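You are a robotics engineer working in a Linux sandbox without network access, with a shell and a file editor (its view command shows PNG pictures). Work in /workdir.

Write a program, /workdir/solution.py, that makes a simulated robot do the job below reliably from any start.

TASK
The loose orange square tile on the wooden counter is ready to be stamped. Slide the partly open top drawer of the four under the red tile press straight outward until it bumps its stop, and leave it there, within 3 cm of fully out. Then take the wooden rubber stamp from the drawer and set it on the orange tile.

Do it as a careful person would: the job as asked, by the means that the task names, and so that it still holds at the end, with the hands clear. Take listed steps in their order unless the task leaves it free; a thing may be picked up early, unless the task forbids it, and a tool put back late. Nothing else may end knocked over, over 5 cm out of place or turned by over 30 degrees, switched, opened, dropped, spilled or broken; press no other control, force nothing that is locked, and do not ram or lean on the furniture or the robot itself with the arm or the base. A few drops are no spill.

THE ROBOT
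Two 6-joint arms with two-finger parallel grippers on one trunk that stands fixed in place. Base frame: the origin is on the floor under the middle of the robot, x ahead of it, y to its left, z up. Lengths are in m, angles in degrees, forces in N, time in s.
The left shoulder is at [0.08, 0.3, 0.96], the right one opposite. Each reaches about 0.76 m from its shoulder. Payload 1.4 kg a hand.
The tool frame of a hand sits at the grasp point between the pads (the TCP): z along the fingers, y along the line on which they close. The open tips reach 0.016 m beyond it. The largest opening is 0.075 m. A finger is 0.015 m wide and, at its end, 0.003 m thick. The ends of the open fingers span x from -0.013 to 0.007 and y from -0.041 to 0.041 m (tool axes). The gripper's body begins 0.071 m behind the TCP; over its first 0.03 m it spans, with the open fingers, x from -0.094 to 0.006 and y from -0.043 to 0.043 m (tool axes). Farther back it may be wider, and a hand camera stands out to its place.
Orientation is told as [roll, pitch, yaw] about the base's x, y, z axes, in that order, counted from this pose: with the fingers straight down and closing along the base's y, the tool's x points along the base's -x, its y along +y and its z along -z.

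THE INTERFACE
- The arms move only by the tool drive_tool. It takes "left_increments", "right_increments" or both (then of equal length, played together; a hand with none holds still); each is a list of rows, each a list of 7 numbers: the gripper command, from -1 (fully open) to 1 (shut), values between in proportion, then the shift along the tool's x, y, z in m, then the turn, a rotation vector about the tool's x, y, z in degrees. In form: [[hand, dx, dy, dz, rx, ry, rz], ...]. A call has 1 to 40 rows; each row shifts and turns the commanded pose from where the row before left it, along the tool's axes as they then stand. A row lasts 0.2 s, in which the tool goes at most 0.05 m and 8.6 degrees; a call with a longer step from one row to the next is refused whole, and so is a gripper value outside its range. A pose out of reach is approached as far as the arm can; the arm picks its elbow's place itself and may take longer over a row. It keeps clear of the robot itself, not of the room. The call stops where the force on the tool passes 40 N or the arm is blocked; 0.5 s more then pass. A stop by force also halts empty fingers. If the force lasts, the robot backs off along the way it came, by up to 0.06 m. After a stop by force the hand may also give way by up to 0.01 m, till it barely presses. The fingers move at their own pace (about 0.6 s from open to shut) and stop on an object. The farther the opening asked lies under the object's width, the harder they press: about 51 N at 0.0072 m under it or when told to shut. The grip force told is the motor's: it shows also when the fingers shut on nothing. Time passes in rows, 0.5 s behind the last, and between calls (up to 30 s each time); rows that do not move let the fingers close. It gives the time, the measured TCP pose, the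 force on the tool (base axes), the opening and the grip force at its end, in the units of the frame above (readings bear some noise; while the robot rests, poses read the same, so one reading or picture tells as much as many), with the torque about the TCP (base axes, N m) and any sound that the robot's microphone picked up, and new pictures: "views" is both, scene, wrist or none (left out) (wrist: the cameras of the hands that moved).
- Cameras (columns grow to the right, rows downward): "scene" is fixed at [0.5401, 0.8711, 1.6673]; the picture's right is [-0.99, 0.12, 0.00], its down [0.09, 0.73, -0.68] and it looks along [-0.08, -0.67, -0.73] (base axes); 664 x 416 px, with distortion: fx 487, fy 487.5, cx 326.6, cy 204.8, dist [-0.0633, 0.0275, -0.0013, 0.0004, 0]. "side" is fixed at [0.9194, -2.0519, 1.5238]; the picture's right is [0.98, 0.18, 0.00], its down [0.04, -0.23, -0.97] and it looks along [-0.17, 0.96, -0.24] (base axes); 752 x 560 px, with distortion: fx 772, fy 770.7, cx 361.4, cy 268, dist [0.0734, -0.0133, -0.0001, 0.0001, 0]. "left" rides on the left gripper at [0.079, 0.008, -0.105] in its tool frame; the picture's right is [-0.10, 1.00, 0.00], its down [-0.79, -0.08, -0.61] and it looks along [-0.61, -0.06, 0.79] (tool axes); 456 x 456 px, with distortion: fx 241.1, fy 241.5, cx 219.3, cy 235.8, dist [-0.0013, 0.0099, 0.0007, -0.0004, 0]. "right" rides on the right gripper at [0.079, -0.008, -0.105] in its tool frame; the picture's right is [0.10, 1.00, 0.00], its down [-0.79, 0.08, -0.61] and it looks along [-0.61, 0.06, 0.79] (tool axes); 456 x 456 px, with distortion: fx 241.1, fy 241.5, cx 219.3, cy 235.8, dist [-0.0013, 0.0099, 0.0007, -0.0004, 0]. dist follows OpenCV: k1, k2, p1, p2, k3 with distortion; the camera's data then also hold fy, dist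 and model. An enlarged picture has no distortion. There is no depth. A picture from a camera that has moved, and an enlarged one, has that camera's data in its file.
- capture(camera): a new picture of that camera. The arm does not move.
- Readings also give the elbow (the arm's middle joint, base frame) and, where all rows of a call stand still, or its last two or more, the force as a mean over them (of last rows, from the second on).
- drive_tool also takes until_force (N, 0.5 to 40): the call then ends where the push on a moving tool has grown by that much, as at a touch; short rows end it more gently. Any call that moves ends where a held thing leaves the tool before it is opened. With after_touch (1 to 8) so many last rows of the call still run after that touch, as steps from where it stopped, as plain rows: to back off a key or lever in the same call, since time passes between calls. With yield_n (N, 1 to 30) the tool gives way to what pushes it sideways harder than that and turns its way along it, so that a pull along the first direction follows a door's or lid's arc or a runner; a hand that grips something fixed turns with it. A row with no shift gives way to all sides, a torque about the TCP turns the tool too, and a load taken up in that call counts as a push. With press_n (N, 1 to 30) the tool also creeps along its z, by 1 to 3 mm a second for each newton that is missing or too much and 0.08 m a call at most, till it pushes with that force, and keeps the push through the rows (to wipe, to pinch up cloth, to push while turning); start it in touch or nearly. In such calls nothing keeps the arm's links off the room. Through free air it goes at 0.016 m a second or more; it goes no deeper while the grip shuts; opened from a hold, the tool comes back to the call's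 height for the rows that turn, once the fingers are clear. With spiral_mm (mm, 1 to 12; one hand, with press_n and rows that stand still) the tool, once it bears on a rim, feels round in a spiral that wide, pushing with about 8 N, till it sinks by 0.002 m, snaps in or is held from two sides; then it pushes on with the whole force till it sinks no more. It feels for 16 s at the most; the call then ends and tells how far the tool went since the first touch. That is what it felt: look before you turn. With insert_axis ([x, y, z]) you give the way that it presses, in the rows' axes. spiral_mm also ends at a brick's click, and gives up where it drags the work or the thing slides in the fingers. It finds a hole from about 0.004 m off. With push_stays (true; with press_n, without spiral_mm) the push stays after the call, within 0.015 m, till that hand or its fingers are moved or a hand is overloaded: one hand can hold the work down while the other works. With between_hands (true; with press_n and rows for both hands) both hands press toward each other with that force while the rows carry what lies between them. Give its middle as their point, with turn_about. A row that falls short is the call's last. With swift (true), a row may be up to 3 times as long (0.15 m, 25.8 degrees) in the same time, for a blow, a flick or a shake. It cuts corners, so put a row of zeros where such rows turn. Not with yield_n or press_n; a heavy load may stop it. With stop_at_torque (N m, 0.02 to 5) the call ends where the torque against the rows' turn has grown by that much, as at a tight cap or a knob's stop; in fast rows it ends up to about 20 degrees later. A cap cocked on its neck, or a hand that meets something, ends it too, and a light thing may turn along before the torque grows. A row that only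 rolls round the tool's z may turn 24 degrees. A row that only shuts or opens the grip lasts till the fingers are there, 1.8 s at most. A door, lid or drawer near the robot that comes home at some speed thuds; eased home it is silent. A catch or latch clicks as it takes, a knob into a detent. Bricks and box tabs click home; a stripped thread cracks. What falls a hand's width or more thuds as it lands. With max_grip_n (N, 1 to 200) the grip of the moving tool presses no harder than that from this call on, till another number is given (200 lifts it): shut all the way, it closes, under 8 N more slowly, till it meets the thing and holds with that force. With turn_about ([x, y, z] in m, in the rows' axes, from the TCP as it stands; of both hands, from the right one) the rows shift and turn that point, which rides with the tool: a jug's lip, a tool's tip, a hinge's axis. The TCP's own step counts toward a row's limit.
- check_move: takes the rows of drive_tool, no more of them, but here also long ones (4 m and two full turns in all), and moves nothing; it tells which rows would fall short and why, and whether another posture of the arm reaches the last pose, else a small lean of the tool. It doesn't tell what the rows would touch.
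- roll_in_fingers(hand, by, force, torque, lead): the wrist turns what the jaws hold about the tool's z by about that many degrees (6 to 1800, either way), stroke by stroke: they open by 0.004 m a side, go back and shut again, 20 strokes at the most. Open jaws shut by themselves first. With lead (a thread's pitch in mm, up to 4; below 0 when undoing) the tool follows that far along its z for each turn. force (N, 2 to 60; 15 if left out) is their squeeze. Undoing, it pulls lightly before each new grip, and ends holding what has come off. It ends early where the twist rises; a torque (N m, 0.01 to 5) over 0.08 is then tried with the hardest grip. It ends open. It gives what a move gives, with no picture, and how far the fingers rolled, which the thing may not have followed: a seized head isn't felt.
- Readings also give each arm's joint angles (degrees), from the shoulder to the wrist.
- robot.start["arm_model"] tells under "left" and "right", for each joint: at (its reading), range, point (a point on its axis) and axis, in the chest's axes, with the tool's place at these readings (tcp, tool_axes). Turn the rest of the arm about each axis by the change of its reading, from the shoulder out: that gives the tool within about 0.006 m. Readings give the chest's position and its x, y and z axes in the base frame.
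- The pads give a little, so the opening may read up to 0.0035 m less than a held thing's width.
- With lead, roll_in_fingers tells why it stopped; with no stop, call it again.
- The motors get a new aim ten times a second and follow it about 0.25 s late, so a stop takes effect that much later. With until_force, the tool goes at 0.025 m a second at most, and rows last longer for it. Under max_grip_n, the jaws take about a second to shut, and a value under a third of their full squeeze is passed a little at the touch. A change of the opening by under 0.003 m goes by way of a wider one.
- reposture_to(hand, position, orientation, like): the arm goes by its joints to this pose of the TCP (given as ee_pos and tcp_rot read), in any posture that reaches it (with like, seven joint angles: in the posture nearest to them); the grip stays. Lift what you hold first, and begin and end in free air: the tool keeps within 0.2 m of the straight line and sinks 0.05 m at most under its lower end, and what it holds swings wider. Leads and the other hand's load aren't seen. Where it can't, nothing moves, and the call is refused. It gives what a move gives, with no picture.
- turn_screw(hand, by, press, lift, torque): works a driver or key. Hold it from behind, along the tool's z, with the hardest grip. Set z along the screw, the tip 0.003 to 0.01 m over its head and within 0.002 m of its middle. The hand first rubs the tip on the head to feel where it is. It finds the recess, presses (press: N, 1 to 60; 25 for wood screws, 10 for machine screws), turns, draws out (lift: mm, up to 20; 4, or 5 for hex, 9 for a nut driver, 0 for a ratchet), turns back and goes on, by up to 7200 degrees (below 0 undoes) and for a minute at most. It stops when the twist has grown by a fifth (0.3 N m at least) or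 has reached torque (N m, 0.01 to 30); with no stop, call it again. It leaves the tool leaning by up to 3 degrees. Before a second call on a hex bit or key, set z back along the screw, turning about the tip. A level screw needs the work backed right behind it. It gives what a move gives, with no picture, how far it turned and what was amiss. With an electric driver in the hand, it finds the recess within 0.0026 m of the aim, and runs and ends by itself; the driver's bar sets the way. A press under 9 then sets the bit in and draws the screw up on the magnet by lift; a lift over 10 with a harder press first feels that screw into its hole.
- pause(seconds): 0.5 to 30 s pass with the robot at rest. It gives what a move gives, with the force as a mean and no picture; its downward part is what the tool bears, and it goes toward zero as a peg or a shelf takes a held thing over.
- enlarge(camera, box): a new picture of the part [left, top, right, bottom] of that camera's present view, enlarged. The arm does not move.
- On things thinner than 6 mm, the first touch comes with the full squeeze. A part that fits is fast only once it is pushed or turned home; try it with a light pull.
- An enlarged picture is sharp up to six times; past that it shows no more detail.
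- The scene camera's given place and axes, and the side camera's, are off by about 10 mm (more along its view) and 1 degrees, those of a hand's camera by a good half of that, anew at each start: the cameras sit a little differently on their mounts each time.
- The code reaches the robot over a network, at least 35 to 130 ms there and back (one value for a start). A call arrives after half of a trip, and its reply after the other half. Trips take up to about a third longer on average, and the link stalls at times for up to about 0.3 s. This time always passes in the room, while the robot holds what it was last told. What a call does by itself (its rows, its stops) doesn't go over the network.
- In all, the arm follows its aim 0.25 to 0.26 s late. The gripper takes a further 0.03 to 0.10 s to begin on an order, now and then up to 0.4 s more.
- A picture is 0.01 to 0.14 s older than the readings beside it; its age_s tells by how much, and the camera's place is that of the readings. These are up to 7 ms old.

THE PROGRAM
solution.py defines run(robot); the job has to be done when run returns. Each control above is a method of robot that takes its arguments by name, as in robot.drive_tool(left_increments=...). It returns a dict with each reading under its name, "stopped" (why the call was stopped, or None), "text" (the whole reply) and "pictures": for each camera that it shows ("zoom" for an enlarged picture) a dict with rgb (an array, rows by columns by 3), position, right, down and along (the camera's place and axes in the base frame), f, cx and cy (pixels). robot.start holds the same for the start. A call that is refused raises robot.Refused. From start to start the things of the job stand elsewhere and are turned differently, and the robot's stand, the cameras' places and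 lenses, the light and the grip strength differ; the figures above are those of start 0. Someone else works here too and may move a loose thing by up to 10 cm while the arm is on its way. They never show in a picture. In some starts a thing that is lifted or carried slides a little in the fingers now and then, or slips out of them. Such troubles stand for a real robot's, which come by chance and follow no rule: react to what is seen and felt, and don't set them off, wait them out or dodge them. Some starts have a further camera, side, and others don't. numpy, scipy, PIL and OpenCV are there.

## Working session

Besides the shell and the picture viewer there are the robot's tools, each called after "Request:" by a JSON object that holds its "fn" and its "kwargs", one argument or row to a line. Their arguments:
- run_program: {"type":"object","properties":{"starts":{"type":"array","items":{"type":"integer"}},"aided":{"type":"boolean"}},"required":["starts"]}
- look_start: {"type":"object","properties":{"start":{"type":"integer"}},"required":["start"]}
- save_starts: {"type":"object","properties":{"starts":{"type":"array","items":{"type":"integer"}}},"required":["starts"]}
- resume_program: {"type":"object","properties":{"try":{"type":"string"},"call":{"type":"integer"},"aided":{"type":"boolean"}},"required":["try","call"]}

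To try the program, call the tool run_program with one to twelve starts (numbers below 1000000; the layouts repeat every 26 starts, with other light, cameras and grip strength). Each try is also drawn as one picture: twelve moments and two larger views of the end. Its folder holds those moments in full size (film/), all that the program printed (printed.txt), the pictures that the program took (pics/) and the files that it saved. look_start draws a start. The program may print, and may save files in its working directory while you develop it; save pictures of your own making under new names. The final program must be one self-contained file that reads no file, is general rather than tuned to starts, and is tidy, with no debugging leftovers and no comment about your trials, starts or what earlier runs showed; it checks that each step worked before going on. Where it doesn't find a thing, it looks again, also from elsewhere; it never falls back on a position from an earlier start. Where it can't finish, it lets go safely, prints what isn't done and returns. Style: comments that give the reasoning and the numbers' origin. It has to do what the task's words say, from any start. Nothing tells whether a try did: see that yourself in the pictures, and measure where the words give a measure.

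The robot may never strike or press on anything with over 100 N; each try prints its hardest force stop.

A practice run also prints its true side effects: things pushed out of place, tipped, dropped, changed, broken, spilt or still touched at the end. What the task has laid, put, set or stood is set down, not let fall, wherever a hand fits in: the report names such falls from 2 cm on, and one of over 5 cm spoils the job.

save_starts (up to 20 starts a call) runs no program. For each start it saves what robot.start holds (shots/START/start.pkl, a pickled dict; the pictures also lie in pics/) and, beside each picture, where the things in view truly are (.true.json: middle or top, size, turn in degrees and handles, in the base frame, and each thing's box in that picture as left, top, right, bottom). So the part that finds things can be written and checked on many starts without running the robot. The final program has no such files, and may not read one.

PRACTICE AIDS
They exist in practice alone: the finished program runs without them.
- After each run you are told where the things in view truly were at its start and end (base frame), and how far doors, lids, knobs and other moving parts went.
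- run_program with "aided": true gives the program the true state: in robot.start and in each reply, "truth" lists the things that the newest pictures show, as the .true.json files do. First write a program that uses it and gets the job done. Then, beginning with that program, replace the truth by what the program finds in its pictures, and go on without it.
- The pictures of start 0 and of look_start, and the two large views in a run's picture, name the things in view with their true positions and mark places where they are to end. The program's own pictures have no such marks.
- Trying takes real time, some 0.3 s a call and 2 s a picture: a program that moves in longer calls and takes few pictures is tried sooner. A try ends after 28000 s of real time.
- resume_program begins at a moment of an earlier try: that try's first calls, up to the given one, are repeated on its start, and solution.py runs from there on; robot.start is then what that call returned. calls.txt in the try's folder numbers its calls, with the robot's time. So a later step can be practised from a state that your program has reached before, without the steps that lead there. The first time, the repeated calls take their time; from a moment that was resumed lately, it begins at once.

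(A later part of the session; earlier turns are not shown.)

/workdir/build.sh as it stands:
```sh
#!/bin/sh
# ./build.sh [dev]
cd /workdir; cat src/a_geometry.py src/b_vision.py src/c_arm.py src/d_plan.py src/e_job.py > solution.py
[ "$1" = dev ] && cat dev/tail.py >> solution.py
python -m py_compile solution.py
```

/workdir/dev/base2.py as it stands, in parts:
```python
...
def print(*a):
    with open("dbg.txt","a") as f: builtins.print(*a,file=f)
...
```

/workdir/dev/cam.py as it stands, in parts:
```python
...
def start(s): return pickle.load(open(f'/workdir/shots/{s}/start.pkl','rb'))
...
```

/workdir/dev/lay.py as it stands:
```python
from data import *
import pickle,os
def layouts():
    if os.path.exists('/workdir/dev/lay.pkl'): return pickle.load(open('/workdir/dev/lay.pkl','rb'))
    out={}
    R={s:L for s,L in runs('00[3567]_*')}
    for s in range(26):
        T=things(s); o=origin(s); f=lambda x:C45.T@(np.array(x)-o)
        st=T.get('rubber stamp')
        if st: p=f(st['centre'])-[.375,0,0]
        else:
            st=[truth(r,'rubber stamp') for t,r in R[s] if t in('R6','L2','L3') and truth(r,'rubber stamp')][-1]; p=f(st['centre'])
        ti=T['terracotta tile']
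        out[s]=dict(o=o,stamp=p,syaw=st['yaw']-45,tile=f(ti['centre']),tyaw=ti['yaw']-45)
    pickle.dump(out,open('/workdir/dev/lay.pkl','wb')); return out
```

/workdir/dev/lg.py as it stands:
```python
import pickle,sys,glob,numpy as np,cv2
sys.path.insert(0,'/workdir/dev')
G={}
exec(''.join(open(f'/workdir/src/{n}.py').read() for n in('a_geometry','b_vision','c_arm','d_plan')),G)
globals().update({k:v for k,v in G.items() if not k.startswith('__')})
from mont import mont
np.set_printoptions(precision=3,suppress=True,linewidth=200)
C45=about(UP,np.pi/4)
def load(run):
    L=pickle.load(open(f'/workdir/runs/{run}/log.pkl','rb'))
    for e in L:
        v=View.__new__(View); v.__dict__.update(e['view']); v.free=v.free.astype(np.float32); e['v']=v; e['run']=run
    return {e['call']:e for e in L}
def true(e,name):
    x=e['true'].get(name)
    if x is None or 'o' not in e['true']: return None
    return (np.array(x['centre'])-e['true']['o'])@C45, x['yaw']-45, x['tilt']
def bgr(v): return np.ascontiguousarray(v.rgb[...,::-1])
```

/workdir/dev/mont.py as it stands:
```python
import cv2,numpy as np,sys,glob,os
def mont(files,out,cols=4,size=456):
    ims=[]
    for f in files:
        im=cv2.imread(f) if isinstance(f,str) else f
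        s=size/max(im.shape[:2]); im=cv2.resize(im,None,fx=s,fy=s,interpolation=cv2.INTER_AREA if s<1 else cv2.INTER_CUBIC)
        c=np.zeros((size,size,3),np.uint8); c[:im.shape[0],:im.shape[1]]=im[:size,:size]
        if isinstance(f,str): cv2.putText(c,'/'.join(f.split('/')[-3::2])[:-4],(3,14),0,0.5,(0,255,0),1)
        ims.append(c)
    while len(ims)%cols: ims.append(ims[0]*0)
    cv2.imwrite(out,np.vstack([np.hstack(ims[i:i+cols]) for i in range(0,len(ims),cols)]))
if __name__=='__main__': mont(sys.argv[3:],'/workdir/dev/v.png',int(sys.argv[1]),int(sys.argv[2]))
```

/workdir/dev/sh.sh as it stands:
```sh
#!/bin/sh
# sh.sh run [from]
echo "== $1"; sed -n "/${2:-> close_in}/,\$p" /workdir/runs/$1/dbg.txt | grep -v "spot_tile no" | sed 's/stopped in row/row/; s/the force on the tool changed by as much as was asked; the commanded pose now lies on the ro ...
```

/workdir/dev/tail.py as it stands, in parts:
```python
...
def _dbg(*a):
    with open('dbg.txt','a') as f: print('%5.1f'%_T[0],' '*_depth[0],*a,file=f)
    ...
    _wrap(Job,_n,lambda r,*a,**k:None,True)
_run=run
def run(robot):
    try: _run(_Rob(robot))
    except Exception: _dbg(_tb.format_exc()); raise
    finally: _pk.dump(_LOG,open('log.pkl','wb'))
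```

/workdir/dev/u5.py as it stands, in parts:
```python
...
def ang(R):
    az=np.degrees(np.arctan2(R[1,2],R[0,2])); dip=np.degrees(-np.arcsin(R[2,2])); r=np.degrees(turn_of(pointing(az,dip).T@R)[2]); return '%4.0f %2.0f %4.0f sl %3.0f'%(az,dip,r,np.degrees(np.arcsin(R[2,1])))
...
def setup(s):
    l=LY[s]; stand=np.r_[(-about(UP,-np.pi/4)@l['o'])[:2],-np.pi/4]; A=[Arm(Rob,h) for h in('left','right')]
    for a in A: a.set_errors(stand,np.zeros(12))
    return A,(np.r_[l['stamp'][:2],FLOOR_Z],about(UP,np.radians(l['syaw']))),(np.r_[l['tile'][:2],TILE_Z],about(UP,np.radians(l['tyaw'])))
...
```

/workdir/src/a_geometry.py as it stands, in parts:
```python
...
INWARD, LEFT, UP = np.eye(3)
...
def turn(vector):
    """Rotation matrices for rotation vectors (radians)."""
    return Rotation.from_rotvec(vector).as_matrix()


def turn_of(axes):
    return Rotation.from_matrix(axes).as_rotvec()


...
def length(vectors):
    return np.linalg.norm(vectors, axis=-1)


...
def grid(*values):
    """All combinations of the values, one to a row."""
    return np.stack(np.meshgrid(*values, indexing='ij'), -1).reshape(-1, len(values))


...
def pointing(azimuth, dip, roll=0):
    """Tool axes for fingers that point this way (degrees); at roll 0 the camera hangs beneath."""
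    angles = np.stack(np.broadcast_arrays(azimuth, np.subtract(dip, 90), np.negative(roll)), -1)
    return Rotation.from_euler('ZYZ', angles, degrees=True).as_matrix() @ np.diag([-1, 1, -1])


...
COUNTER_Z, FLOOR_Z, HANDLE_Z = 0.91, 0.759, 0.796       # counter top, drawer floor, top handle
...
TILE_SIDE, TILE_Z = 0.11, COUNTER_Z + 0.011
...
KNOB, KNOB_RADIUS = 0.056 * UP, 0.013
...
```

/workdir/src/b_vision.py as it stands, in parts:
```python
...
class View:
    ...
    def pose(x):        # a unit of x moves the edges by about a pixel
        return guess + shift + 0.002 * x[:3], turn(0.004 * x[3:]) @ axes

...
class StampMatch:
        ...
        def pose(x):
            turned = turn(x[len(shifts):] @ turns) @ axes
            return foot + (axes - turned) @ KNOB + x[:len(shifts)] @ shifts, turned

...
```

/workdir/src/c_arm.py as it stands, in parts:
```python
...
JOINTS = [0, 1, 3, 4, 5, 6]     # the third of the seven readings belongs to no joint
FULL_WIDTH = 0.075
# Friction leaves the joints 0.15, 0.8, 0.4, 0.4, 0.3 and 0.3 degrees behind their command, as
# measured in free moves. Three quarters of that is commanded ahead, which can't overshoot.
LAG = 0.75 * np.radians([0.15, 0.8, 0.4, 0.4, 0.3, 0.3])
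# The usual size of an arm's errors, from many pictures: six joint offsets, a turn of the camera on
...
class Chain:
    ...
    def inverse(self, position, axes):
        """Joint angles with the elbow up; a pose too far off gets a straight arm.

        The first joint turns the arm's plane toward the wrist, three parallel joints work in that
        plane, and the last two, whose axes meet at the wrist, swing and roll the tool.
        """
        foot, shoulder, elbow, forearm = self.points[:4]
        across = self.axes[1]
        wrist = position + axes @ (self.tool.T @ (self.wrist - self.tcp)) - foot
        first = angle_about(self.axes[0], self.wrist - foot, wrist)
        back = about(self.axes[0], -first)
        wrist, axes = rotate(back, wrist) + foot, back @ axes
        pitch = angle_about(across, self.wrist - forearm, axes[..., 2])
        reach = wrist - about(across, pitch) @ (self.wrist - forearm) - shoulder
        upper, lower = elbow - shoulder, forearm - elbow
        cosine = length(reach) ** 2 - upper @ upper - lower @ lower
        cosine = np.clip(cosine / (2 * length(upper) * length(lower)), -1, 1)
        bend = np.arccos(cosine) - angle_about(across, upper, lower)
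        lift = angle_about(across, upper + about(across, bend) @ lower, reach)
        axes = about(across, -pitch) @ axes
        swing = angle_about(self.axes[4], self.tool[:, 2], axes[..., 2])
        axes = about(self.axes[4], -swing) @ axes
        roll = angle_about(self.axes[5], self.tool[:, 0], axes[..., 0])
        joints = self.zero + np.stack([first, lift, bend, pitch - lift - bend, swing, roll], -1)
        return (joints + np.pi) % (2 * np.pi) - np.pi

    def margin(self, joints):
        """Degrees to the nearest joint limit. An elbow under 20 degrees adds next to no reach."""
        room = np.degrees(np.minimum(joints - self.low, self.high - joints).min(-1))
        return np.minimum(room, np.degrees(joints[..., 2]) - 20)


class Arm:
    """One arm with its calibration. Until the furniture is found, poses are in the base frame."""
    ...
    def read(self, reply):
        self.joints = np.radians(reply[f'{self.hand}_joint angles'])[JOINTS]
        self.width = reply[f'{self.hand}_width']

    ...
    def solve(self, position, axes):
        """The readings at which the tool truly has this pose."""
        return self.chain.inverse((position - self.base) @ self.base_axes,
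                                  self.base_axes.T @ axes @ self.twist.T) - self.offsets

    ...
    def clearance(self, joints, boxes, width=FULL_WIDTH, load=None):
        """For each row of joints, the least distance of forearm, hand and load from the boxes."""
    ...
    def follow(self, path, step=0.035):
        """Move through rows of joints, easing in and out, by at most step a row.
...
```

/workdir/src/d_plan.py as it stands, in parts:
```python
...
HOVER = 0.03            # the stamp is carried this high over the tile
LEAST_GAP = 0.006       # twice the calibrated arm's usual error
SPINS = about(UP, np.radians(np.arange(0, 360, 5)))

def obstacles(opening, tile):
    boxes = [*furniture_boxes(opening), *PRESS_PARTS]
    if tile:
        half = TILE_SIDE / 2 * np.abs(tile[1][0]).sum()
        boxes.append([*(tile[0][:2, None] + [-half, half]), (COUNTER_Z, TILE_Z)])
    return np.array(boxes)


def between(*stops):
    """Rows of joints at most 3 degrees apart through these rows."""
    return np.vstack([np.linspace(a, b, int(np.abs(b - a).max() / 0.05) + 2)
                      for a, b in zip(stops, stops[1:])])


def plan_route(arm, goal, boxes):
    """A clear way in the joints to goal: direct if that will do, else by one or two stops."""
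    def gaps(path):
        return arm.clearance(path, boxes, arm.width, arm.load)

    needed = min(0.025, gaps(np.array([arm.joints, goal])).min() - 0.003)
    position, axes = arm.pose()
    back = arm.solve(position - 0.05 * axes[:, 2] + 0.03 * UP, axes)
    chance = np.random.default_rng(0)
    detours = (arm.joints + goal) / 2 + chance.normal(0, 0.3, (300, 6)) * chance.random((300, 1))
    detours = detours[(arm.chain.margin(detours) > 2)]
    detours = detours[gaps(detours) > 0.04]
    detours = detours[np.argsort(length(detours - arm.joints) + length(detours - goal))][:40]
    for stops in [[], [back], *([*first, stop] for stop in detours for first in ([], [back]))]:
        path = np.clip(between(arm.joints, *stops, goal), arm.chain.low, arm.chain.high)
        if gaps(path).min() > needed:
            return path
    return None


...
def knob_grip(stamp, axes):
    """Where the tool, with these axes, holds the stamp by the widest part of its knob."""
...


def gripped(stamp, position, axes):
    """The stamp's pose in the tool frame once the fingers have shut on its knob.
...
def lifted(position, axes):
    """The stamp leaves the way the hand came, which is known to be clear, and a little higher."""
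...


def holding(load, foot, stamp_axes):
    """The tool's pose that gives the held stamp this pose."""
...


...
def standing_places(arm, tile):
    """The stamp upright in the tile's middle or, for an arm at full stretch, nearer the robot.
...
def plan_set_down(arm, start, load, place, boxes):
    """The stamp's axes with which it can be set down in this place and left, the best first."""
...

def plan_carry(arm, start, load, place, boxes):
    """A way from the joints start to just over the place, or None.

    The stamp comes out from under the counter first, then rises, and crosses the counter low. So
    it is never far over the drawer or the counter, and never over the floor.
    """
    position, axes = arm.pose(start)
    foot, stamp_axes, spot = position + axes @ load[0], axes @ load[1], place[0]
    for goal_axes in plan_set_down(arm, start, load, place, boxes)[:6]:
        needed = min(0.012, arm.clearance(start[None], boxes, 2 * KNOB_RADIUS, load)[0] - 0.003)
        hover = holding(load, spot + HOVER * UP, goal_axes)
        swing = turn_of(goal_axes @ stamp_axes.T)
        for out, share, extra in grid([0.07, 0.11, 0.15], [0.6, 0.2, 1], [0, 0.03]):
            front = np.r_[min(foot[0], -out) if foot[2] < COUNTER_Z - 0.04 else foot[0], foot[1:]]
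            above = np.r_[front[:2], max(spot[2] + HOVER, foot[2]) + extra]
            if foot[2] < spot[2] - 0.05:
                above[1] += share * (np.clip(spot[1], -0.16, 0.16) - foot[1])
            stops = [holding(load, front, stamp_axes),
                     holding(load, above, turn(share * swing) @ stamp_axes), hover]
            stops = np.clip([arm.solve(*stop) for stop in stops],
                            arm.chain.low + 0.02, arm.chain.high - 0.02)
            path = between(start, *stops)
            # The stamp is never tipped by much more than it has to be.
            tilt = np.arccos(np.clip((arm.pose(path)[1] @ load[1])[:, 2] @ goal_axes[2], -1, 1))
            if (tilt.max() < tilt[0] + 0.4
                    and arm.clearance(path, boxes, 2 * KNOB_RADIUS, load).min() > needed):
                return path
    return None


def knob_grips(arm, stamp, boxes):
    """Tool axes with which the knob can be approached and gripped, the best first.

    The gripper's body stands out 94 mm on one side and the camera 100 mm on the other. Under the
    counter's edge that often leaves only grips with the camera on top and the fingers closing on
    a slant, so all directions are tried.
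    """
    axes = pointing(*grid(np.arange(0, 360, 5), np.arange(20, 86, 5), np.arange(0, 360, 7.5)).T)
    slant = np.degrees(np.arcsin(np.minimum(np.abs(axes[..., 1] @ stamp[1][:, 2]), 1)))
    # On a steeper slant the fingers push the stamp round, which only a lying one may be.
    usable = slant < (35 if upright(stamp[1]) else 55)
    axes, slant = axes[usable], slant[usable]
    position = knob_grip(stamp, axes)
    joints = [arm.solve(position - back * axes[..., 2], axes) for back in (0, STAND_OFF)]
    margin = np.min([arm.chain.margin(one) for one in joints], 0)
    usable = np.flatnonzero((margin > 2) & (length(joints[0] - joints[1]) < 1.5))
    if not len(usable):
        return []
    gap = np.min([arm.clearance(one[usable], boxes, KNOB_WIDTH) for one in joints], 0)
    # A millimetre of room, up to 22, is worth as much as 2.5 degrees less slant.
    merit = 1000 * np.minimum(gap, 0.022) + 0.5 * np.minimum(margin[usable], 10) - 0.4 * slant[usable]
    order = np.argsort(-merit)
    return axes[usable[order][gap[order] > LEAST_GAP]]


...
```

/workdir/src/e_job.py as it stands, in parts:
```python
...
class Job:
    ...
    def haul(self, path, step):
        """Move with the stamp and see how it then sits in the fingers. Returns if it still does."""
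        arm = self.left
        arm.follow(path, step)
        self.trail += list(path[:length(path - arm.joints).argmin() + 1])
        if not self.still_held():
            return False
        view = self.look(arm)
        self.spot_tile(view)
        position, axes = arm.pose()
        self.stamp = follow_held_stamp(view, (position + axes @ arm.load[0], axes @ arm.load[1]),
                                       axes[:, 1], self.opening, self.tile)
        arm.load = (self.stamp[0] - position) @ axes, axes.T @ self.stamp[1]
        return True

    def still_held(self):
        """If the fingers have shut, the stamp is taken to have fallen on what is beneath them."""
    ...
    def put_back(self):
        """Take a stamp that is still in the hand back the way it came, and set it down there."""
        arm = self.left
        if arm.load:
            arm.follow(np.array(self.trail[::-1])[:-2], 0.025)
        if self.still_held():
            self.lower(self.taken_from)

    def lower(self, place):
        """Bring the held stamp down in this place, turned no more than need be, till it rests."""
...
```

```bash
cd /workdir; dev/sh.sh 021_start17 'STALE' 185; for d in runs/021_*; do echo $d $(grep -h 'SOUND\|FAILED\|STOP\|REJ\|FORCED' $d/dbg.txt | cut -c1-40 | tr -s ' ' | tr '\n' ';'); done
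```

```text
== 021_start17
 69.7 STALE tile [0.04 0.132 0.921] [0.063 0.212 0.921] stamp [-0.096 0.04 0.759] [-0.009 0.051 0.759] True
 69.7 > close_in
 72.1 plan_grip to [0.04 0.132 0.921] 72 az 0 dip 35 roll 0 slant 0 gap 0.030 q [ 28. 72. 38. 48. 144. 61.] 
 76.6 look l #41 fit 0.67 d [ 3 -2 -6] mm 1.2 deg op 
 76.6 spot_stamp True ov 0.89 mid [-0.004 0.054 0.794] tilt 0 yaw 163 TRUE [-0.009 0.055 0.795] yaw -197.0 tilt 0 
 76.6 plan_grip to [0.04 0.132 0.921] 72 az 0 dip 40 roll 173 slant 6 gap 0.021 q [ 23. 80. 34. 43. 139. -115.] 
 88.7 look l #45 fit 0.00 d [0 0 0] mm 0.0 deg op 
 88.7 spot_stamp True ov 0.91 mid [-0.009 0.057 0.794] tilt 0 yaw 162 TRUE [-0.009 0.055 0.795] yaw -197.0 tilt 0 
 92.5 settle l err [-0.1 1.4 -2.5] mm 0.5 deg 
 93.6 look l #50 fit 0.00 d [0 0 0] mm 0.0 deg op 
 93.6 spot_stamp True ov 0.92 mid [-0.009 0.057 0.794] tilt 0 yaw 162 TRUE [-0.009 0.055 0.795] yaw -197.0 tilt 0 
 95.5 settle l err [-1. -0.4 1.1] mm 0.4 deg 
 96.9 open_to l 0.0253 at [-0.011 0.057 0.815] az -0 dip 40 roll 173 slant 6 
101.2 look l #56 fit 0.00 d [0 0 0] mm 0.0 deg op 
101.2 haul held True w 0.0253 ov 0.95 mid [-0.032 0.06 0.814] tilt 3 yaw 165 TRUE [-0.031 0.061 0.82 ] yaw -196.0 tilt 2 
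101.2 > carry_to_tile
101.2 plan_carry None 
108.7 look l #60 fit 0.63 d [ 0 -4 2] mm 0.6 deg op 
108.7 spot_tile [0.059 0.213 0.921] TRUE [0.058 0.216 0.915] yaw -9.0 tilt 0 
108.7 haul held True w 0.0253 ov 0.93 mid [0.028 0.136 0.997] tilt 1 yaw 175 TRUE [0.026 0.141 0.99 ] yaw -191.0 tilt 8 
115.3 look l #64 fit 0.68 d [0 0 2] mm 0.4 deg op 
115.3 spot_tile [0.06 0.213 0.921] TRUE [0.058 0.216 0.915] yaw -9.0 tilt 0 
115.3 haul held True w 0.0253 ov 0.84 mid [0.058 0.212 0.98 ] tilt 1 yaw -175 TRUE [0.055 0.217 0.972] yaw -181.0 tilt 10 
115.3 FORCED put back
115.3 > put_back
124.5 STOP call 65 row 39 (left hand): the arm was blocked; the commanded pose is now the measured one [[-4.4, -5.7, 7.2]]
125.7 > lower
129.3 STOP call 67 row 15 (left hand): the arm was blocked; the commanded pose is now the measured one [[-10.0, -2.0, 6.6]]
129.3 settle l err [-60.9 29.6 -0.7] mm 21.7 deg 
133.1 touch_down -> [-0.075 0.088 0.828] F [-13.1, 1.0, 6.5] TRUE [-0.071 0.101 0.799] yaw -196.0 tilt 31 | time_s: 133.1 left_ee_pos: [0.6048, 0.1807, 0.8333] left_tcp_rot: [-32.8, 53.
134.3 > leave_stamp
136.9 > seek_stamp
140.3 STOP call 73 row 14 (left hand): the arm was blocked (hand on something outside); the commanded pose is now the measured one [[-3.7, -2.5, 8.0]]
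140.3 go FAILED 
143.8 STOP call 74 row 15 (left hand): the arm was blocked; the commanded pose is now the measured one [[-4.2, -3.4, 8.9]]
143.8 go FAILED 
150.9 look l #77 fit 0.61 d [-2 4 -1] mm 0.6 deg op 
150.9 spot_tile [0.059 0.211 0.921] TRUE [0.058 0.216 0.915] yaw -9.0 tilt 0 
150.9 spot_stamp True ov 0.77 mid [-0.077 0.113 0.773] tilt 90 yaw -21 TRUE [-0.079 0.116 0.773] yaw -201.0 tilt 89 
154.8 look l #80 fit 0.59 d [3 1 3] mm 0.7 deg op 
154.8 spot_stamp True ov 0.79 mid [-0.079 0.113 0.773] tilt 90 yaw -21 TRUE [-0.079 0.116 0.773] yaw -201.0 tilt 89 
157.4 look l #83 fit 0.59 d [-2 -2 -1] mm 0.3 deg op 
157.4 spot_tile [0.059 0.21 0.921] TRUE [0.058 0.216 0.915] yaw -9.0 tilt 0 
157.4 spot_stamp True ov 0.75 mid [-0.078 0.112 0.773] tilt 90 yaw -21 TRUE [-0.079 0.116 0.773] yaw -201.0 tilt 89 
157.4 > close_in
159.7 plan_grip to [0.059 0.21 0.921] 72 az 10 dip 60 roll 165 slant 7 gap 0.006 q [ 26. 78. 37. 62. 124. -85.] 
167.9 look l #87 fit 0.00 d [0 0 0] mm 0.0 deg op 
167.9 spot_stamp True ov 0.86 mid [-0.083 0.114 0.773] tilt 90 yaw -21 TRUE [-0.079 0.116 0.773] yaw -201.0 tilt 89 
170.0 settle l err [-1. -2.6 2.2] mm 0.8 deg 
171.1 look l #90 fit 0.00 d [0 0 0] mm 0.0 deg op 
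171.1 spot_stamp True ov 0.84 mid [-0.08 0.116 0.773] tilt 90 yaw -21 TRUE [-0.079 0.116 0.773] yaw -201.0 tilt 89 
178.6 settle l err [ 2.4 -1.1 5.4] mm 0.9 deg 
180.0 open_to l 0.0258 at [-0.084 0.103 0.781] az 13 dip 59 roll 168 slant 6 
184.3 look l #101 fit 0.00 d [0 0 0] mm 0.0 deg op 
184.3 haul held True w 0.0258 ov 0.82 mid [-0.069 0.119 0.774] tilt 89 yaw -44 TRUE [-0.065 0.12 0.774] yaw -223.0 tilt 89 
184.3 > carry_to_tile
195.4 look l #105 fit 0.55 d [ 5 -2 -8] mm 0.4 deg op 
195.4 haul held True w 0.0256 ov 0.86 mid [0.067 0.209 0.965] tilt 1 yaw 0 TRUE [0.067 0.216 0.971] yaw -207.0 tilt 2 
204.5 look l #109 fit 0.74 d [1 3 2] mm 0.7 deg op 
204.5 haul held True w 0.0256 ov 0.84 mid [-0.008 0.215 1.037] tilt 2 yaw -4 TRUE [-0.008 0.222 1.04 ] yaw -212.0 tilt 2 
210.3 look l #113 fit 0.67 d [-2 4 4] mm 0.6 deg op 
210.3 spot_tile [0.059 0.214 0.921] TRUE [0.058 0.216 0.915] yaw -9.0 tilt 0 
210.3 haul held True w 0.0255 ov 0.86 mid [0.055 0.281 1.04 ] tilt 1 yaw 4 TRUE [0.055 0.284 1.041] yaw -203.0 tilt 0 
215.9 look l #117 fit 0.54 d [ 7 3 -3] mm 0.6 deg op 
215.9 spot_tile [0.062 0.217 0.921] TRUE [0.058 0.216 0.915] yaw -9.0 tilt 0 
215.9 haul held True w 0.0255 ov 0.87 mid [0.065 0.218 0.988] tilt 1 yaw 0 TRUE [0.062 0.218 0.99 ] yaw -207.0 tilt 1 
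215.9 > lower
218.6 settle l err [ 0.5 0.2 -2.2] mm 0.4 deg 
222.4 touch_down -> [0.065 0.227 0.984] F [7.1, 4.0, 3.3] TRUE [0.061 0.216 0.958] yaw -206.0 tilt 5 | time_s: 222.4 left_ee_pos: [0.6076, 0.3656, 0.9751] left_tcp_rot: [36.8, -55.6, -9
223.6 > put_back
223.6 > leave_stamp
227.6 > seek_stamp
234.7 look l #126 fit 0.63 d [-10 -5 3] mm 0.7 deg op 
234.7 spot_tile [0.06 0.213 0.921] TRUE [0.058 0.215 0.915] yaw -9.0 tilt 0 
234.7 spot_stamp True ov 0.88 mid [0.065 0.212 0.956] tilt 0 yaw -31 TRUE [0.064 0.215 0.956] yaw -206.0 tilt 0 
236.8 look r #128 fit 0.63 d [ 1 -1 0] mm 0.2 deg op 0.462 
runs/021_start13 48.7 STOP call 27 stopped in row 6 (r;118.7 FORCED put back;
runs/021_start17 50.8 STOP call 27 stopped in row 8 (r;115.3 FORCED put back;124.5 STOP call 65 stopped in row 39 (;129.3 STOP call 67 stopped in row 15 ;140.3 STOP call 73 stopped in row 14 (;140.3 go FAILED ;143.8 STOP call 74 stopped in row 15 (;143.8 go FAILED ;
runs/021_start18 49.8 STOP call 26 stopped in row 20 (;106.0 FORCED put back;
runs/021_start19 48.2 STOP call 27 stopped in row 7 (r;
runs/021_start21 50.1 STOP call 27 stopped in row 10 (;
runs/021_start22 51.1 STOP call 28 stopped in row 7 (r;118.0 FORCED put back;
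runs/021_start3 47.0 STOP call 26 stopped in row 13 (;103.3 FORCED put back;
runs/021_start8 48.4 STOP call 27 stopped in row 6 (r;116.1 FORCED put back;
```

View /workdir/runs/021_start17/film.png

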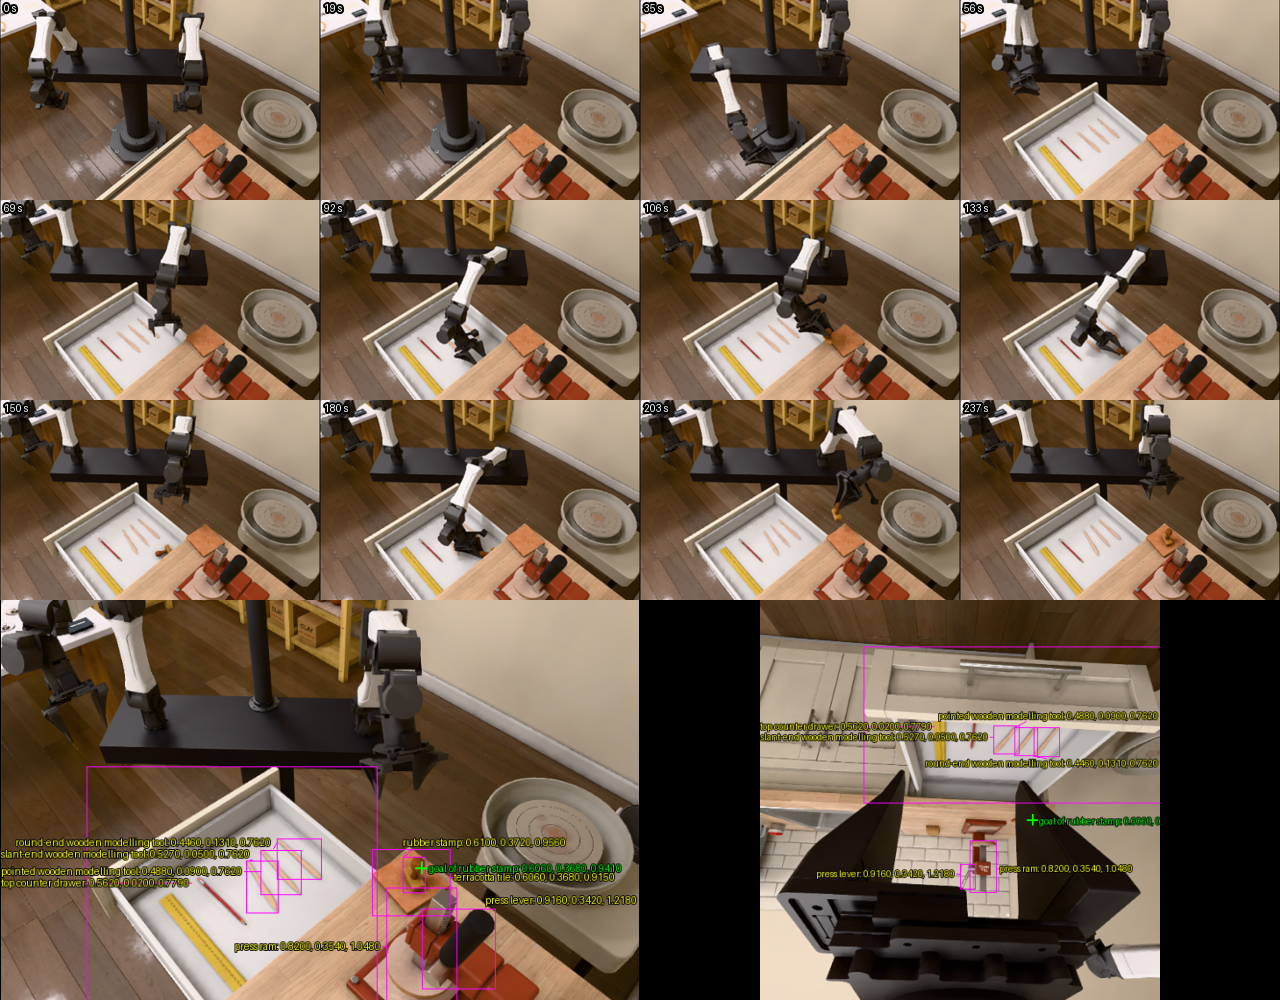

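```bash
cd /workdir; ./build.sh; cd dev; cat > z1.py <<'EOF'
from u5 import *
(L,R),stamp,tile=setup(17); tile=(np.array([.04,.132,TILE_Z]),tile[1]); B=obstacles(.475,tile)
print(np.degrees(L.chain.low),np.degrees(L.chain.high))
ax=pointing(0,40,172.5); p=knob_grip(stamp,ax); load=gripped(stamp,p,ax); st=L.solve(*lifted(p,ax))
for pl in standing_places(L,tile):
    path=plan_carry(L,st,load,pl,B)
    if path is None: print('None'); continue
    g=L.clearance(path,B,.026,load); P,A=L.pose(path)
    for i in range(0,len(path),2): print(P[i],ang(A[i]),'%3.0f'%(1000*g[i]),np.degrees(path[i]).round())
    break
EOF
python z1.py
```

```text
[-148.  -88.    2.  -88.    2. -118.] [173. 118. 175.  88. 178. 118.]
None
[-0.034  0.056  0.847]    0 40  173 sl   6  27 [  25.   68.   51.   38.  136. -113.]
[-0.071  0.056  0.847]    0 40  173 sl   6  27 [  28.   66.   56.   40.  137. -107.]
[-0.07   0.057  0.861]    1 40  173 sl   6  41 [  28.   65.   55.   42.  137. -107.]
[-0.069  0.063  0.888]    2 40  172 sl   6  39 [  28.   63.   52.   48.  138. -105.]
[-0.068  0.069  0.916]    3 40  172 sl   6  32 [  28.   60.   50.   53.  138. -104.]
[-0.068  0.078  0.943]    4 40  173 sl   6  20 [  28.   58.   48.   59.  138. -102.]
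[-0.069  0.088  0.971]    5 40  173 sl   6  18 [  28.   56.   46.   64.  138. -101.]
[-0.07   0.1    0.998]    7 40  173 sl   6  25 [ 27.  54.  44.  70. 139. -99.]
[-0.071  0.107  1.012]    7 40  173 sl   6  36 [ 27.  53.  42.  73. 139. -99.]
[-0.03   0.117  1.012]    9 40  173 sl   6  30 [  23.   56.   37.   72.  138. -103.]
[0.01  0.132 1.012]   11 40  172 sl   6  30 [  18.   58.   32.   71.  137. -107.]
```

```bash
cd /workdir; cat > solution.py <<'EOF'
def run(robot):
    s = robot.start
    print({k: s.get(k) for k in ('time_s','left_ee_pos','left_tcp_rot','left_joint angles','left_force')})
    print(s['text'][:400])
    robot.capture(camera='scene')
EOF
python - <<'EOF'
import sys; sys.path.insert(0,'/workdir/dev')
from lg import *
L=load('021_start17')
for c in (56,60,64):
    p,R=L[c]['pose']; az=np.degrees(np.arctan2(R[1,2],R[0,2])); dip=np.degrees(-np.arcsin(R[2,2])); print(c,p,az,dip,np.degrees(turn_of(pointing(az,dip).T@R)[2]))
EOF
```

```text
56 [-0.035  0.059  0.84 ] 1.1143221790081856 41.187547836225036 174.13843916585074
60 [0.024 0.135 1.023] 9.826526821422577 38.56615104704154 172.99566217160637
64 [0.054 0.21  1.006] 21.04204379463639 38.49417568004334 174.69399130200281
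```

Request:
{"fn": "resume_program", "kwargs": {
  "try": "021_start17",
  "call": 65,
  "aided": true
}}

```text
start 17: the program ran to its end; ended at 125 s after 1 calls; force stops 0; side effects: stamp is still touched; picture: runs/022_start17/film.png
truly, at the start (base frame, m): top counter drawer middle [0.819, 0.277, 0.779], slid to 0.1 (shut 0.0, open 0.475); terracotta tile middle [0.605, 0.368, 0.915], turned 36.0 degrees; round-end wooden modelling tool middle [0.704, 0.388, 0.762], turned 45.0 degrees; pointed wooden modelling tool middle [0.746, 0.346, 0.762], turned 47.0 degrees; slant-end wooden modelling tool middle [0.788, 0.303, 0.762], turned 49.0 degrees
truly, at the end (base frame, m): top counter drawer middle [0.554, 0.012, 0.779], slid to 0.4748 (shut 0.0, open 0.475); rubber stamp middle [0.6, 0.19, 0.8], turned -151.0 degrees; terracotta tile middle [0.605, 0.368, 0.915], turned 36.0 degrees; slant-end wooden modelling tool middle [0.523, 0.038, 0.762], turned 49.0 degrees; pointed wooden modelling tool middle [0.481, 0.081, 0.762], turned 47.0 degrees; round-end wooden modelling tool middle [0.439, 0.123, 0.762], turned 45.0 degrees; pencil middle [0.565, -0.047, 0.763], turned 48.0 degrees; ruler middle [0.671, -0.068, 0.761], turned 45.0 degrees; press ram middle [0.82, 0.354, 1.048], slid to -0.0 (shut 0.0, open 0.05); second counter drawer middle [0.89, 0.348, 0.635], slid to 0.0 (shut 0.0, open 0.475)
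truly, parts that move: top counter drawer slides from 0 (shut) to 475 (open) mm: 100 at the start, 100 to 475 on the way, 474.8 at the end; press ram slides from 0 (shut) to 50 (open) mm: -0 at the start, -0 to -0 on the way, -0 at the end; second counter drawer slides from 0 (shut) to 475 (open) mm: 0 at the start, 0 to 0 on the way, 0 at the end; third counter drawer slides from 0 (shut) to 475 (open) mm: 0 at the start, 0 to 0 on the way, 0 at the end; press lever turns from 0 (shut) to 100 (open) degrees: -0 at the start, -0 to -0 on the way, -0 at the end
{'time_s': 124.5, 'left_ee_pos': [0.6131, 0.1779, 0.8434], 'left_tcp_rot': [-19.1, 52.3, -141.8], 'left_joint angles': [28.9, 87.9, 0.0, 13.9, 79.3, 144.7, -102.9], 'left_force': [-5.2, -5.7, 7.4]}
time_s: 124.5
left_ee_pos: [0.6131, 0.1779, 0.8434]
left_tcp_rot: [-19.1, 52.3, -141.8]
left_force: [-5.2, -5.7, 7.4]
left_ft_torque: [-0.14, -0.01, -0.05]
left_width: 0.0251
left_grasp_force: 60.3
left_joint angles: [28.9, 87.9, 0.0, 13.9, 79.3, 144.7, -102.9]
left_elbow: [0.3088, 0.1631, 0.9687]
right_ee_pos: [0.3593, -0.3242, 1.0817]
right_tcp_rot: [3.1, -36.3, 39.6]
right_force: [0.1, -0.6, 0.
```

```bash
cd /workdir; python - <<'EOF'
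p='dev/tail.py'; s=open(p).read()
s=s.replace("_run=run\n",'''_MOV=[]; _fol=Arm.follow; _drv=Arm.drive
def _drive(s,rows,**k):
    _S['rows']=np.array(rows); return _drv(s,rows,**k)
def _follow_log(s,path,step=0.035):
    q0=s.joints; n=s.robot.n; r=_fol(s,path,step); path=np.atleast_2d(path); _MOV.append(dict(call=n+1,hand=s.hand,q0=q0,path=path,q1=s.joints,rows=_S['rows'],stopped=r))
    e=np.degrees(s.joints-path[-1]); m=s.chain.margin(path).min()
    if abs(e).max()>5 or m<0: _dbg('follow',s.hand[0],'#%d'%(n+1),'err',e.round(),'margin %.0f'%m,'end',np.degrees(path[-1]).round())
    return r
Arm.drive=_drive; Arm.follow=_follow_log
_run=run
''').replace("finally: _pk.dump(_LOG,open('log.pkl','wb'))","finally: _pk.dump(_LOG,open('log.pkl','wb')); _pk.dump(_MOV,open('mov.pkl','wb'))")
open(p,'w').write(s)
EOF
./build.sh dev; cat dev/stale.py >> solution.py; python -m py_compile solution.py
```

```text
(no output)
```

Request:
{"fn": "run_program", "kwargs": {
  "starts": [17],
  "aided": true
}}

```text
start 17: the program ran to its end; ended at 199 s after 102 calls; force stops 0; side effects: none; picture: runs/023_start17/film.png
truly, at the start (base frame, m): top counter drawer middle [0.819, 0.277, 0.779], slid to 0.1 (shut 0.0, open 0.475); terracotta tile middle [0.605, 0.368, 0.915], turned 36.0 degrees; round-end wooden modelling tool middle [0.704, 0.388, 0.762], turned 45.0 degrees; pointed wooden modelling tool middle [0.746, 0.346, 0.762], turned 47.0 degrees; slant-end wooden modelling tool middle [0.788, 0.303, 0.762], turned 49.0 degrees
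truly, at the end (base frame, m): top counter drawer middle [0.554, 0.012, 0.779], slid to 0.4749 (shut 0.0, open 0.475); rubber stamp middle [0.61, 0.372, 0.956], turned -142.0 degrees; terracotta tile middle [0.606, 0.368, 0.915], turned 36.0 degrees; press ram middle [0.82, 0.354, 1.048], slid to -0.0 (shut 0.0, open 0.05); round-end wooden modelling tool middle [0.438, 0.123, 0.762], turned 45.0 degrees; pointed wooden modelling tool middle [0.481, 0.081, 0.762], turned 47.0 degrees; press lever middle [0.916, 0.342, 1.218], turned to -0.0 degrees (shut 0.0, open 100.0); slant-end wooden modelling tool middle [0.523, 0.038, 0.762], turned 49.0 degrees
truly, parts that move: top counter drawer slides from 0 (shut) to 475 (open) mm: 100 at the start, 100 to 475 on the way, 474.9 at the end; press ram slides from 0 (shut) to 50 (open) mm: -0 at the start, -0 to -0 on the way, -0 at the end; second counter drawer slides from 0 (shut) to 475 (open) mm: 0 at the start, 0 to 0 on the way, 0 at the end; third counter drawer slides from 0 (shut) to 475 (open) mm: 0 at the start, 0 to 0 on the way, 0 at the end; press lever turns from 0 (shut) to 100 (open) degrees: -0 at the start, -0 to -0 on the way, -0 at the end
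The drawer is out at its stop and the stamp stands on the tile.
```

```bash
cd /workdir; dev/sh.sh 023_start17 'carry_to_tile' 150 | head -24; grep -h " follow " runs/023_start17/dbg.txt; cd dev; cat > z2.py <<'EOF'
import pickle,sys,numpy as np
np.set_printoptions(precision=3,suppress=True,linewidth=200)
M=pickle.load(open(f'../runs/{sys.argv[1]}/mov.pkl','rb'))
for m in M:
    if m['hand']=='left' and int(sys.argv[2])<=m['call']<=int(sys.argv[3]):
        P=np.degrees(m['path']); print(m['call'],len(m['rows']),'from',np.degrees(m['q0']).round(),'plan',P[-1].round(),'got',np.degrees(m['q1']).round(),'min elbow %.0f max q4 %.0f'%(P[:,2].min(),P[:,3].max()),m['stopped'])
EOF
python z2.py 023_start17 50 75
```

```text
== 023_start17
 95.9 > carry_to_tile
104.0 look l #57 fit 0.66 d [ 5 -5 0] mm 1.2 deg op 
104.0 spot_tile [0.059 0.212 0.921] TRUE [0.058 0.216 0.915] yaw -9.0 tilt 0 
104.0 haul held True w 0.0252 ov 0.80 mid [0.037 0.128 0.991] tilt 1 yaw 169 TRUE [0.037 0.133 0.985] yaw -195.0 tilt 4 
108.4 follow l #58 err [ 0. -0. 2. -1. -0. 0.] margin -6 end [ 8. 51. 40. 71. 130. -98.]
110.7 look l #61 fit 0.70 d [0 0 5] mm 0.5 deg op 
110.7 spot_tile [0.059 0.213 0.921] TRUE [0.058 0.216 0.915] yaw -9.0 tilt 0 
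110.7 haul held True w 0.0253 ov 0.57 mid [0.058 0.211 0.986] tilt 1 yaw -170 TRUE [0.058 0.216 0.977] yaw -175.0 tilt 3 
110.7 FORCED put back
110.7 > put_back
122.0 follow l #62 err [-0. 0. -1. 1. 0. -0.] margin -6 end [ 22. 67. 48. 42. 126. -108.]
123.2 > lower
124.8 settle l err [-0.8 -1.6 1.8] mm 0.3 deg 
128.6 touch_down -> [-0.011 0.057 0.829] F [-3.6, 0.2, 5.2] TRUE [-0.009 0.059 0.796] yaw -199.0 tilt 2 | time_s: 128.6 left_ee_pos: [0.6702, 0.2083, 
130.0 > leave_stamp
133.6 > seek_stamp
142.7 look l #73 fit 0.62 d [ 0 2 -3] mm 0.1 deg op 
142.7 spot_stamp True ov 0.88 mid [-0.006 0.055 0.794] tilt 0 yaw 159 TRUE [-0.008 0.059 0.795] yaw -200.0 tilt 0 
142.7 > close_in
145.2 plan_grip to [0.059 0.213 0.921] 72 az -0 dip 45 roll 173 slant 5 gap 0.029 q [ 22. 82. 28. 50. 135. -113.] 
154.6 look l #77 fit 0.00 d [0 0 0] mm 0.0 deg op 
154.6 spot_stamp True ov 0.92 mid [-0.01 0.057 0.794] tilt 0 yaw 159 TRUE [-0.008 0.059 0.795] yaw -200.0 tilt 0 
156.4 settle l err [-1. -0.2 0.9] mm 0.4 deg 
108.4   follow l #58 err [ 0. -0.  2. -1. -0.  0.] margin -6 end [  8.  51.  40.  71. 130. -98.]
122.0   follow l #62 err [-0.  0. -1.  1.  0. -0.] margin -6 end [  22.   67.   48.   42.  126. -108.]
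50 6 from [  21.   73.   43.   41.  125. -109.] plan [  23.   66.   49.   42.  126. -107.] got [  22.   66.   50.   42.  125. -107.] min elbow 45 max q4 42 None
54 24 from [  22.   66.   50.   42.  125. -107.] plan [  12.   53.   37.   63.  122. -116.] got [  13.   53.   36.   65.  123. -115.] min elbow 37 max q4 65 None
58 14 from [  13.   53.   36.   65.  123. -115.] plan [  8.  51.  40.  71. 130. -98.] got [  8.  51.  42.  70. 129. -98.] min elbow 14 max q4 82 None
62 46 from [  8.  51.  41.  70. 129. -98.] plan [  22.   67.   48.   42.  126. -108.] got [  22.   68.   47.   43.  126. -108.] min elbow 14 max q4 82 None
65 5 from [  22.   68.   46.   43.  126. -108.] plan [  21.   70.   48.   38.  126. -109.] got [  21.   70.   48.   38.  126. -109.] min elbow 48 max q4 40 None
70 8 from [  21.   71.   50.   35.  127. -110.] plan [  25.   61.   59.   38.  129. -106.] got [  24.   61.   59.   38.  128. -106.] min elbow 52 max q4 38 None
71 37 from [  24.   61.   59.   38.  128. -106.] plan [10. 37. 73. 37. 93.  0.] got [10. 36. 73. 38. 93. -0.] min elbow 59 max q4 48 None
75 37 from [10. 36. 73. 38. 93.  0.] plan [  26.   72.   39.   53.  136. -108.] got [  26.   72.   36.   54.  136. -108.] min elbow 39 max q4 53 None
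```

```bash
cd /workdir; cat > dev/ed.py <<'EOF'
def edit(p,*pairs):
    s=open(p).read()
    for old,new in pairs:
        assert s.count(old)==1,old
        s=s.replace(old,new)
    open(p,'w').write(s)
def part(p,a,b):
    s=open(p).read(); i=s.index(a); return s[i:s.index(b,i)]
EOF
python - <<'EOF'
import sys; sys.path.insert(0,'dev')
from ed import *
edit('src/d_plan.py',(part('src/d_plan.py','def plan_carry','def knob_grips'),'''def plan_carry(arm, start, load, place, boxes):
    """A way from the joints start to just over the place, or None.

    The stamp comes out from under the counter first, then rises, and crosses the counter low. So
    it is never far over the drawer or the counter, and never over the floor.
    """
    def gap(path):
        return arm.clearance(path, boxes, 2 * KNOB_RADIUS, load).min()

    position, axes = arm.pose(start)
    foot, stamp_axes, spot = position + axes @ load[0], axes @ load[1], place[0]
    ample = min(AMPLE_GAP, gap(start[None]) - 0.003)
    best = min(2 * LEAST_GAP, ample), None
    for goal_axes in plan_set_down(arm, start, load, place, boxes)[:6]:
        hover = holding(load, spot + HOVER * UP, goal_axes)
        swing = turn_of(goal_axes @ stamp_axes.T)
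        for out, share, extra in grid([0.07, 0.11, 0.15], [0.6, 0.2, 1], [0, 0.03]):
            front = np.r_[min(foot[0], -out) if foot[2] < COUNTER_Z - 0.04 else foot[0], foot[1:]]
            above = np.r_[front[:2], max(spot[2] + HOVER, foot[2]) + extra]
            if foot[2] < spot[2] - 0.05:
                above[1] += share * (np.clip(spot[1], -0.16, 0.16) - foot[1])
            stops = [holding(load, front, stamp_axes),
                     holding(load, above, turn(share * swing) @ stamp_axes), hover]
            stops = np.clip([arm.solve(*stop) for stop in stops],
                            arm.chain.low + 0.02, arm.chain.high - 0.02)
            path = between(start, *stops)
            # The stamp isn't tipped, nor the arm stretched, by much more than it has to be.
            tilt = np.arccos(np.clip((arm.pose(path)[1] @ load[1])[:, 2] @ goal_axes[2], -1, 1))
            if tilt.max() < tilt[0] + 0.4 and stops[:, 2].min() > min(STRETCHED, start[2] - 0.01):
                best = max(best, (gap(path), path), key=lambda one: one[0])
            if best[0] > ample:
                return best[1]
    return best[1]


'''),
('''LEAST_GAP = 0.006       # twice the calibrated arm's usual error
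''','''LEAST_GAP = 0.006       # twice the calibrated arm's usual error at rest
AMPLE_GAP = 0.025       # and twice what it trails by on its way
'''),
("    needed = min(0.025, gaps(","    needed = min(AMPLE_GAP, gaps("))
edit('src/c_arm.py',
('''FULL_WIDTH = 0.075
''','''FULL_WIDTH = 0.075
# An elbow straighter than this adds under a centimetre of reach, and the arm can lose its way there.
STRETCHED = np.radians(20)
'''),
('''a pose too far off gets a straight arm.''','''a pose too far off gets a nearly straight arm.'''),
('''        cosine = np.clip(cosine / (2 * length(upper) * length(lower)), -1, 1)
''','''        cosine = np.clip(cosine / (2 * length(upper) * length(lower)), -1, np.cos(0.8 * STRETCHED))
'''),
('''        """Degrees to the nearest joint limit. An elbow under 20 degrees adds next to no reach."""
        room = np.degrees(np.minimum(joints - self.low, self.high - joints).min(-1))
        return np.minimum(room, np.degrees(joints[..., 2]) - 20)
''','''        """Degrees to the nearest joint limit, or to a stretched elbow."""
        room = np.minimum(joints - self.low, self.high - joints).min(-1)
        return np.degrees(np.minimum(room, joints[..., 2] - STRETCHED))
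'''))
edit('src/e_job.py',
('''        """Move with the stamp and see how it then sits in the fingers. Returns if it still does."""
        arm = self.left
        arm.follow(path, step)
''','''        """Move with the stamp and see how it then sits in the fingers. Returns if both got there."""
        arm = self.left
        stopped = arm.follow(path, step)
'''),
('''        arm.load = (self.stamp[0] - position) @ axes, axes.T @ self.stamp[1]
        return True
''','''        arm.load = (self.stamp[0] - position) @ axes, axes.T @ self.stamp[1]
        return not stopped
'''),
('''        if arm.load:
            arm.follow(np.array(self.trail[::-1])[:-2], 0.025)
        if self.still_held():
            self.lower(self.taken_from)
''','''        for _ in range(3):
            if not self.still_held():
                return
            # The first two rows are the lift off the surface; lower() comes down more gently.
            trail = np.array(self.trail[2:] or self.trail[-1:])
            if not arm.follow(trail[length(trail - arm.joints).argmin()::-1], 0.02):
                break
        self.lower(self.taken_from)
'''))
EOF
./build.sh; cd dev; python - <<'EOF'
from u5 import *
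(L,R),stamp,tile=setup(17); print(np.degrees(L.solve(np.array([1,1,1.]),pointing(0,40))))
EOF
(python y7.py 0 > /tmp/a.txt & python y7.py 1 > /tmp/b.txt; wait); cat /tmp/a.txt /tmp/b.txt | sort -n | tr -s ' ' | sed 's/stamp.*grip/grip/' | cut -c1-110
```

```text
[-64.293  71.983  29.749  29.896  75.334 -12.682]
 0 grip 0 40 0 sl 0 gap 30 mg 10 | shift 0 place 21 40 0 sl 0 gap 38 mg 25 | moved 10/10 []
 1 grip 0 35 0 sl 0 gap 29 mg 34 | shift 0 place 18 35 0 sl 0 gap 47 mg 38 | moved 10/10 []
 2 grip 10 45 180 sl 0 gap 24 mg 10 | shift 0 place 6 45 -180 sl -0 gap 45 mg 8 | moved 10/10 []
 3 grip -30 35 -0 sl -0 gap 30 mg 46 | shift 0 place -19 35 0 sl 0 gap 43 mg 34 | moved 10/10 []
 4 grip 10 50 180 sl 0 gap 37 mg 10 | shift 0 place 16 50 -180 sl -0 gap 39 mg 5 | moved 10/10 []
 5 grip -95 55 -0 sl 0 gap 33 mg 35 | shift 0 place -45 55 -0 sl -0 gap 35 mg 25 | moved 5/10 [[0.21, 0.23], [
 6 grip -65 40 0 sl 0 gap 28 mg 47 | shift 0 place -28 40 0 sl 0 gap 49 mg 62 | moved 10/10 []
 7 grip -75 50 0 sl 0 gap 27 mg 63 | shift 0 place -40 50 -0 sl -0 gap 49 mg 29 | moved 10/10 []
 8 grip 15 40 -0 sl 0 gap 28 mg 10 | shift 0 place 15 40 0 sl 0 gap 23 mg 24 | moved 10/10 []
 9 grip -35 50 0 sl 0 gap 49 mg 44 | shift 0 place -33 50 0 sl 0 gap 49 mg 29 | moved 10/10 []
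10 grip 5 50 180 sl 0 gap 26 mg 22 | shift 0 place 11 50 -180 sl -0 gap 43 mg 6 | moved 9/10 [[0.16, 0.21]]
11 grip 25 40 180 sl 0 gap 17 mg 25 | shift 0 place 26 40 -180 sl -0 gap 21 mg 3 | moved 8/10 [[0.26, 0.23], [
12 grip 0 40 0 sl 0 gap 38 mg 20 | shift 0 place -19 40 0 sl 0 gap 45 mg 24 | moved 10/10 []
13 grip 15 40 180 sl 0 gap 25 mg 10 | shift 0 place 13 40 -180 sl -0 gap 28 mg 5 | moved 10/10 []
14 grip 0 35 0 sl 0 gap 30 mg 39 | shift 0 place 9 35 0 sl 0 gap 48 mg 34 | moved 10/10 []
15 grip 5 30 -0 sl 0 gap 15 mg 10 | shift 0 place -32 30 0 sl 0 gap 33 mg 25 | moved 10/10 []
16 grip -30 40 -0 sl 0 gap 43 mg 50 | shift 0 place -6 40 0 sl 0 gap 49 mg 46 | moved 10/10 []
17 grip 15 40 180 sl 0 gap 25 mg 10 | shift 0 place 22 40 -180 sl -0 gap 29 mg 7 | moved 10/10 []
18 grip -45 45 -0 sl -0 gap 26 mg 49 | shift 0 place -28 45 0 sl 0 gap 49 mg 49 | moved 10/10 []
19 grip 5 50 180 sl 0 gap 43 mg 19 | shift 0 place 16 50 -180 sl -0 gap 50 mg 5 | moved 9/10 [[0.2, 0.2]]
20 grip 15 40 180 sl 0 gap 26 mg 18 | shift 0 place 16 40 -180 sl -0 gap 35 mg 9 | moved 10/10 []
21 grip -90 55 0 sl 0 gap 17 mg 70 | shift 0 place -42 55 -0 sl -0 gap 20 mg 25 | moved 5/10 [[0.2, 0.22], [0.
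22 grip -5 35 0 sl -0 gap 22 mg 20 | shift 0 place -22 35 0 sl 0 gap 45 mg 24 | moved 10/10 []
23 grip 10 50 180 sl 0 gap 25 mg 22 | shift 0 place 11 50 -180 sl -0 gap 48 mg 9 | moved 10/10 []
24 grip 0 35 0 sl 0 gap 26 mg 10 | shift 0 place 3 35 0 sl 0 gap 41 mg 24 | moved 10/10 []
25 grip -50 35 0 sl 0 gap 28 mg 10 | shift 0 place -12 35 0 sl 0 gap 50 mg 33 | moved 10/10 []
```

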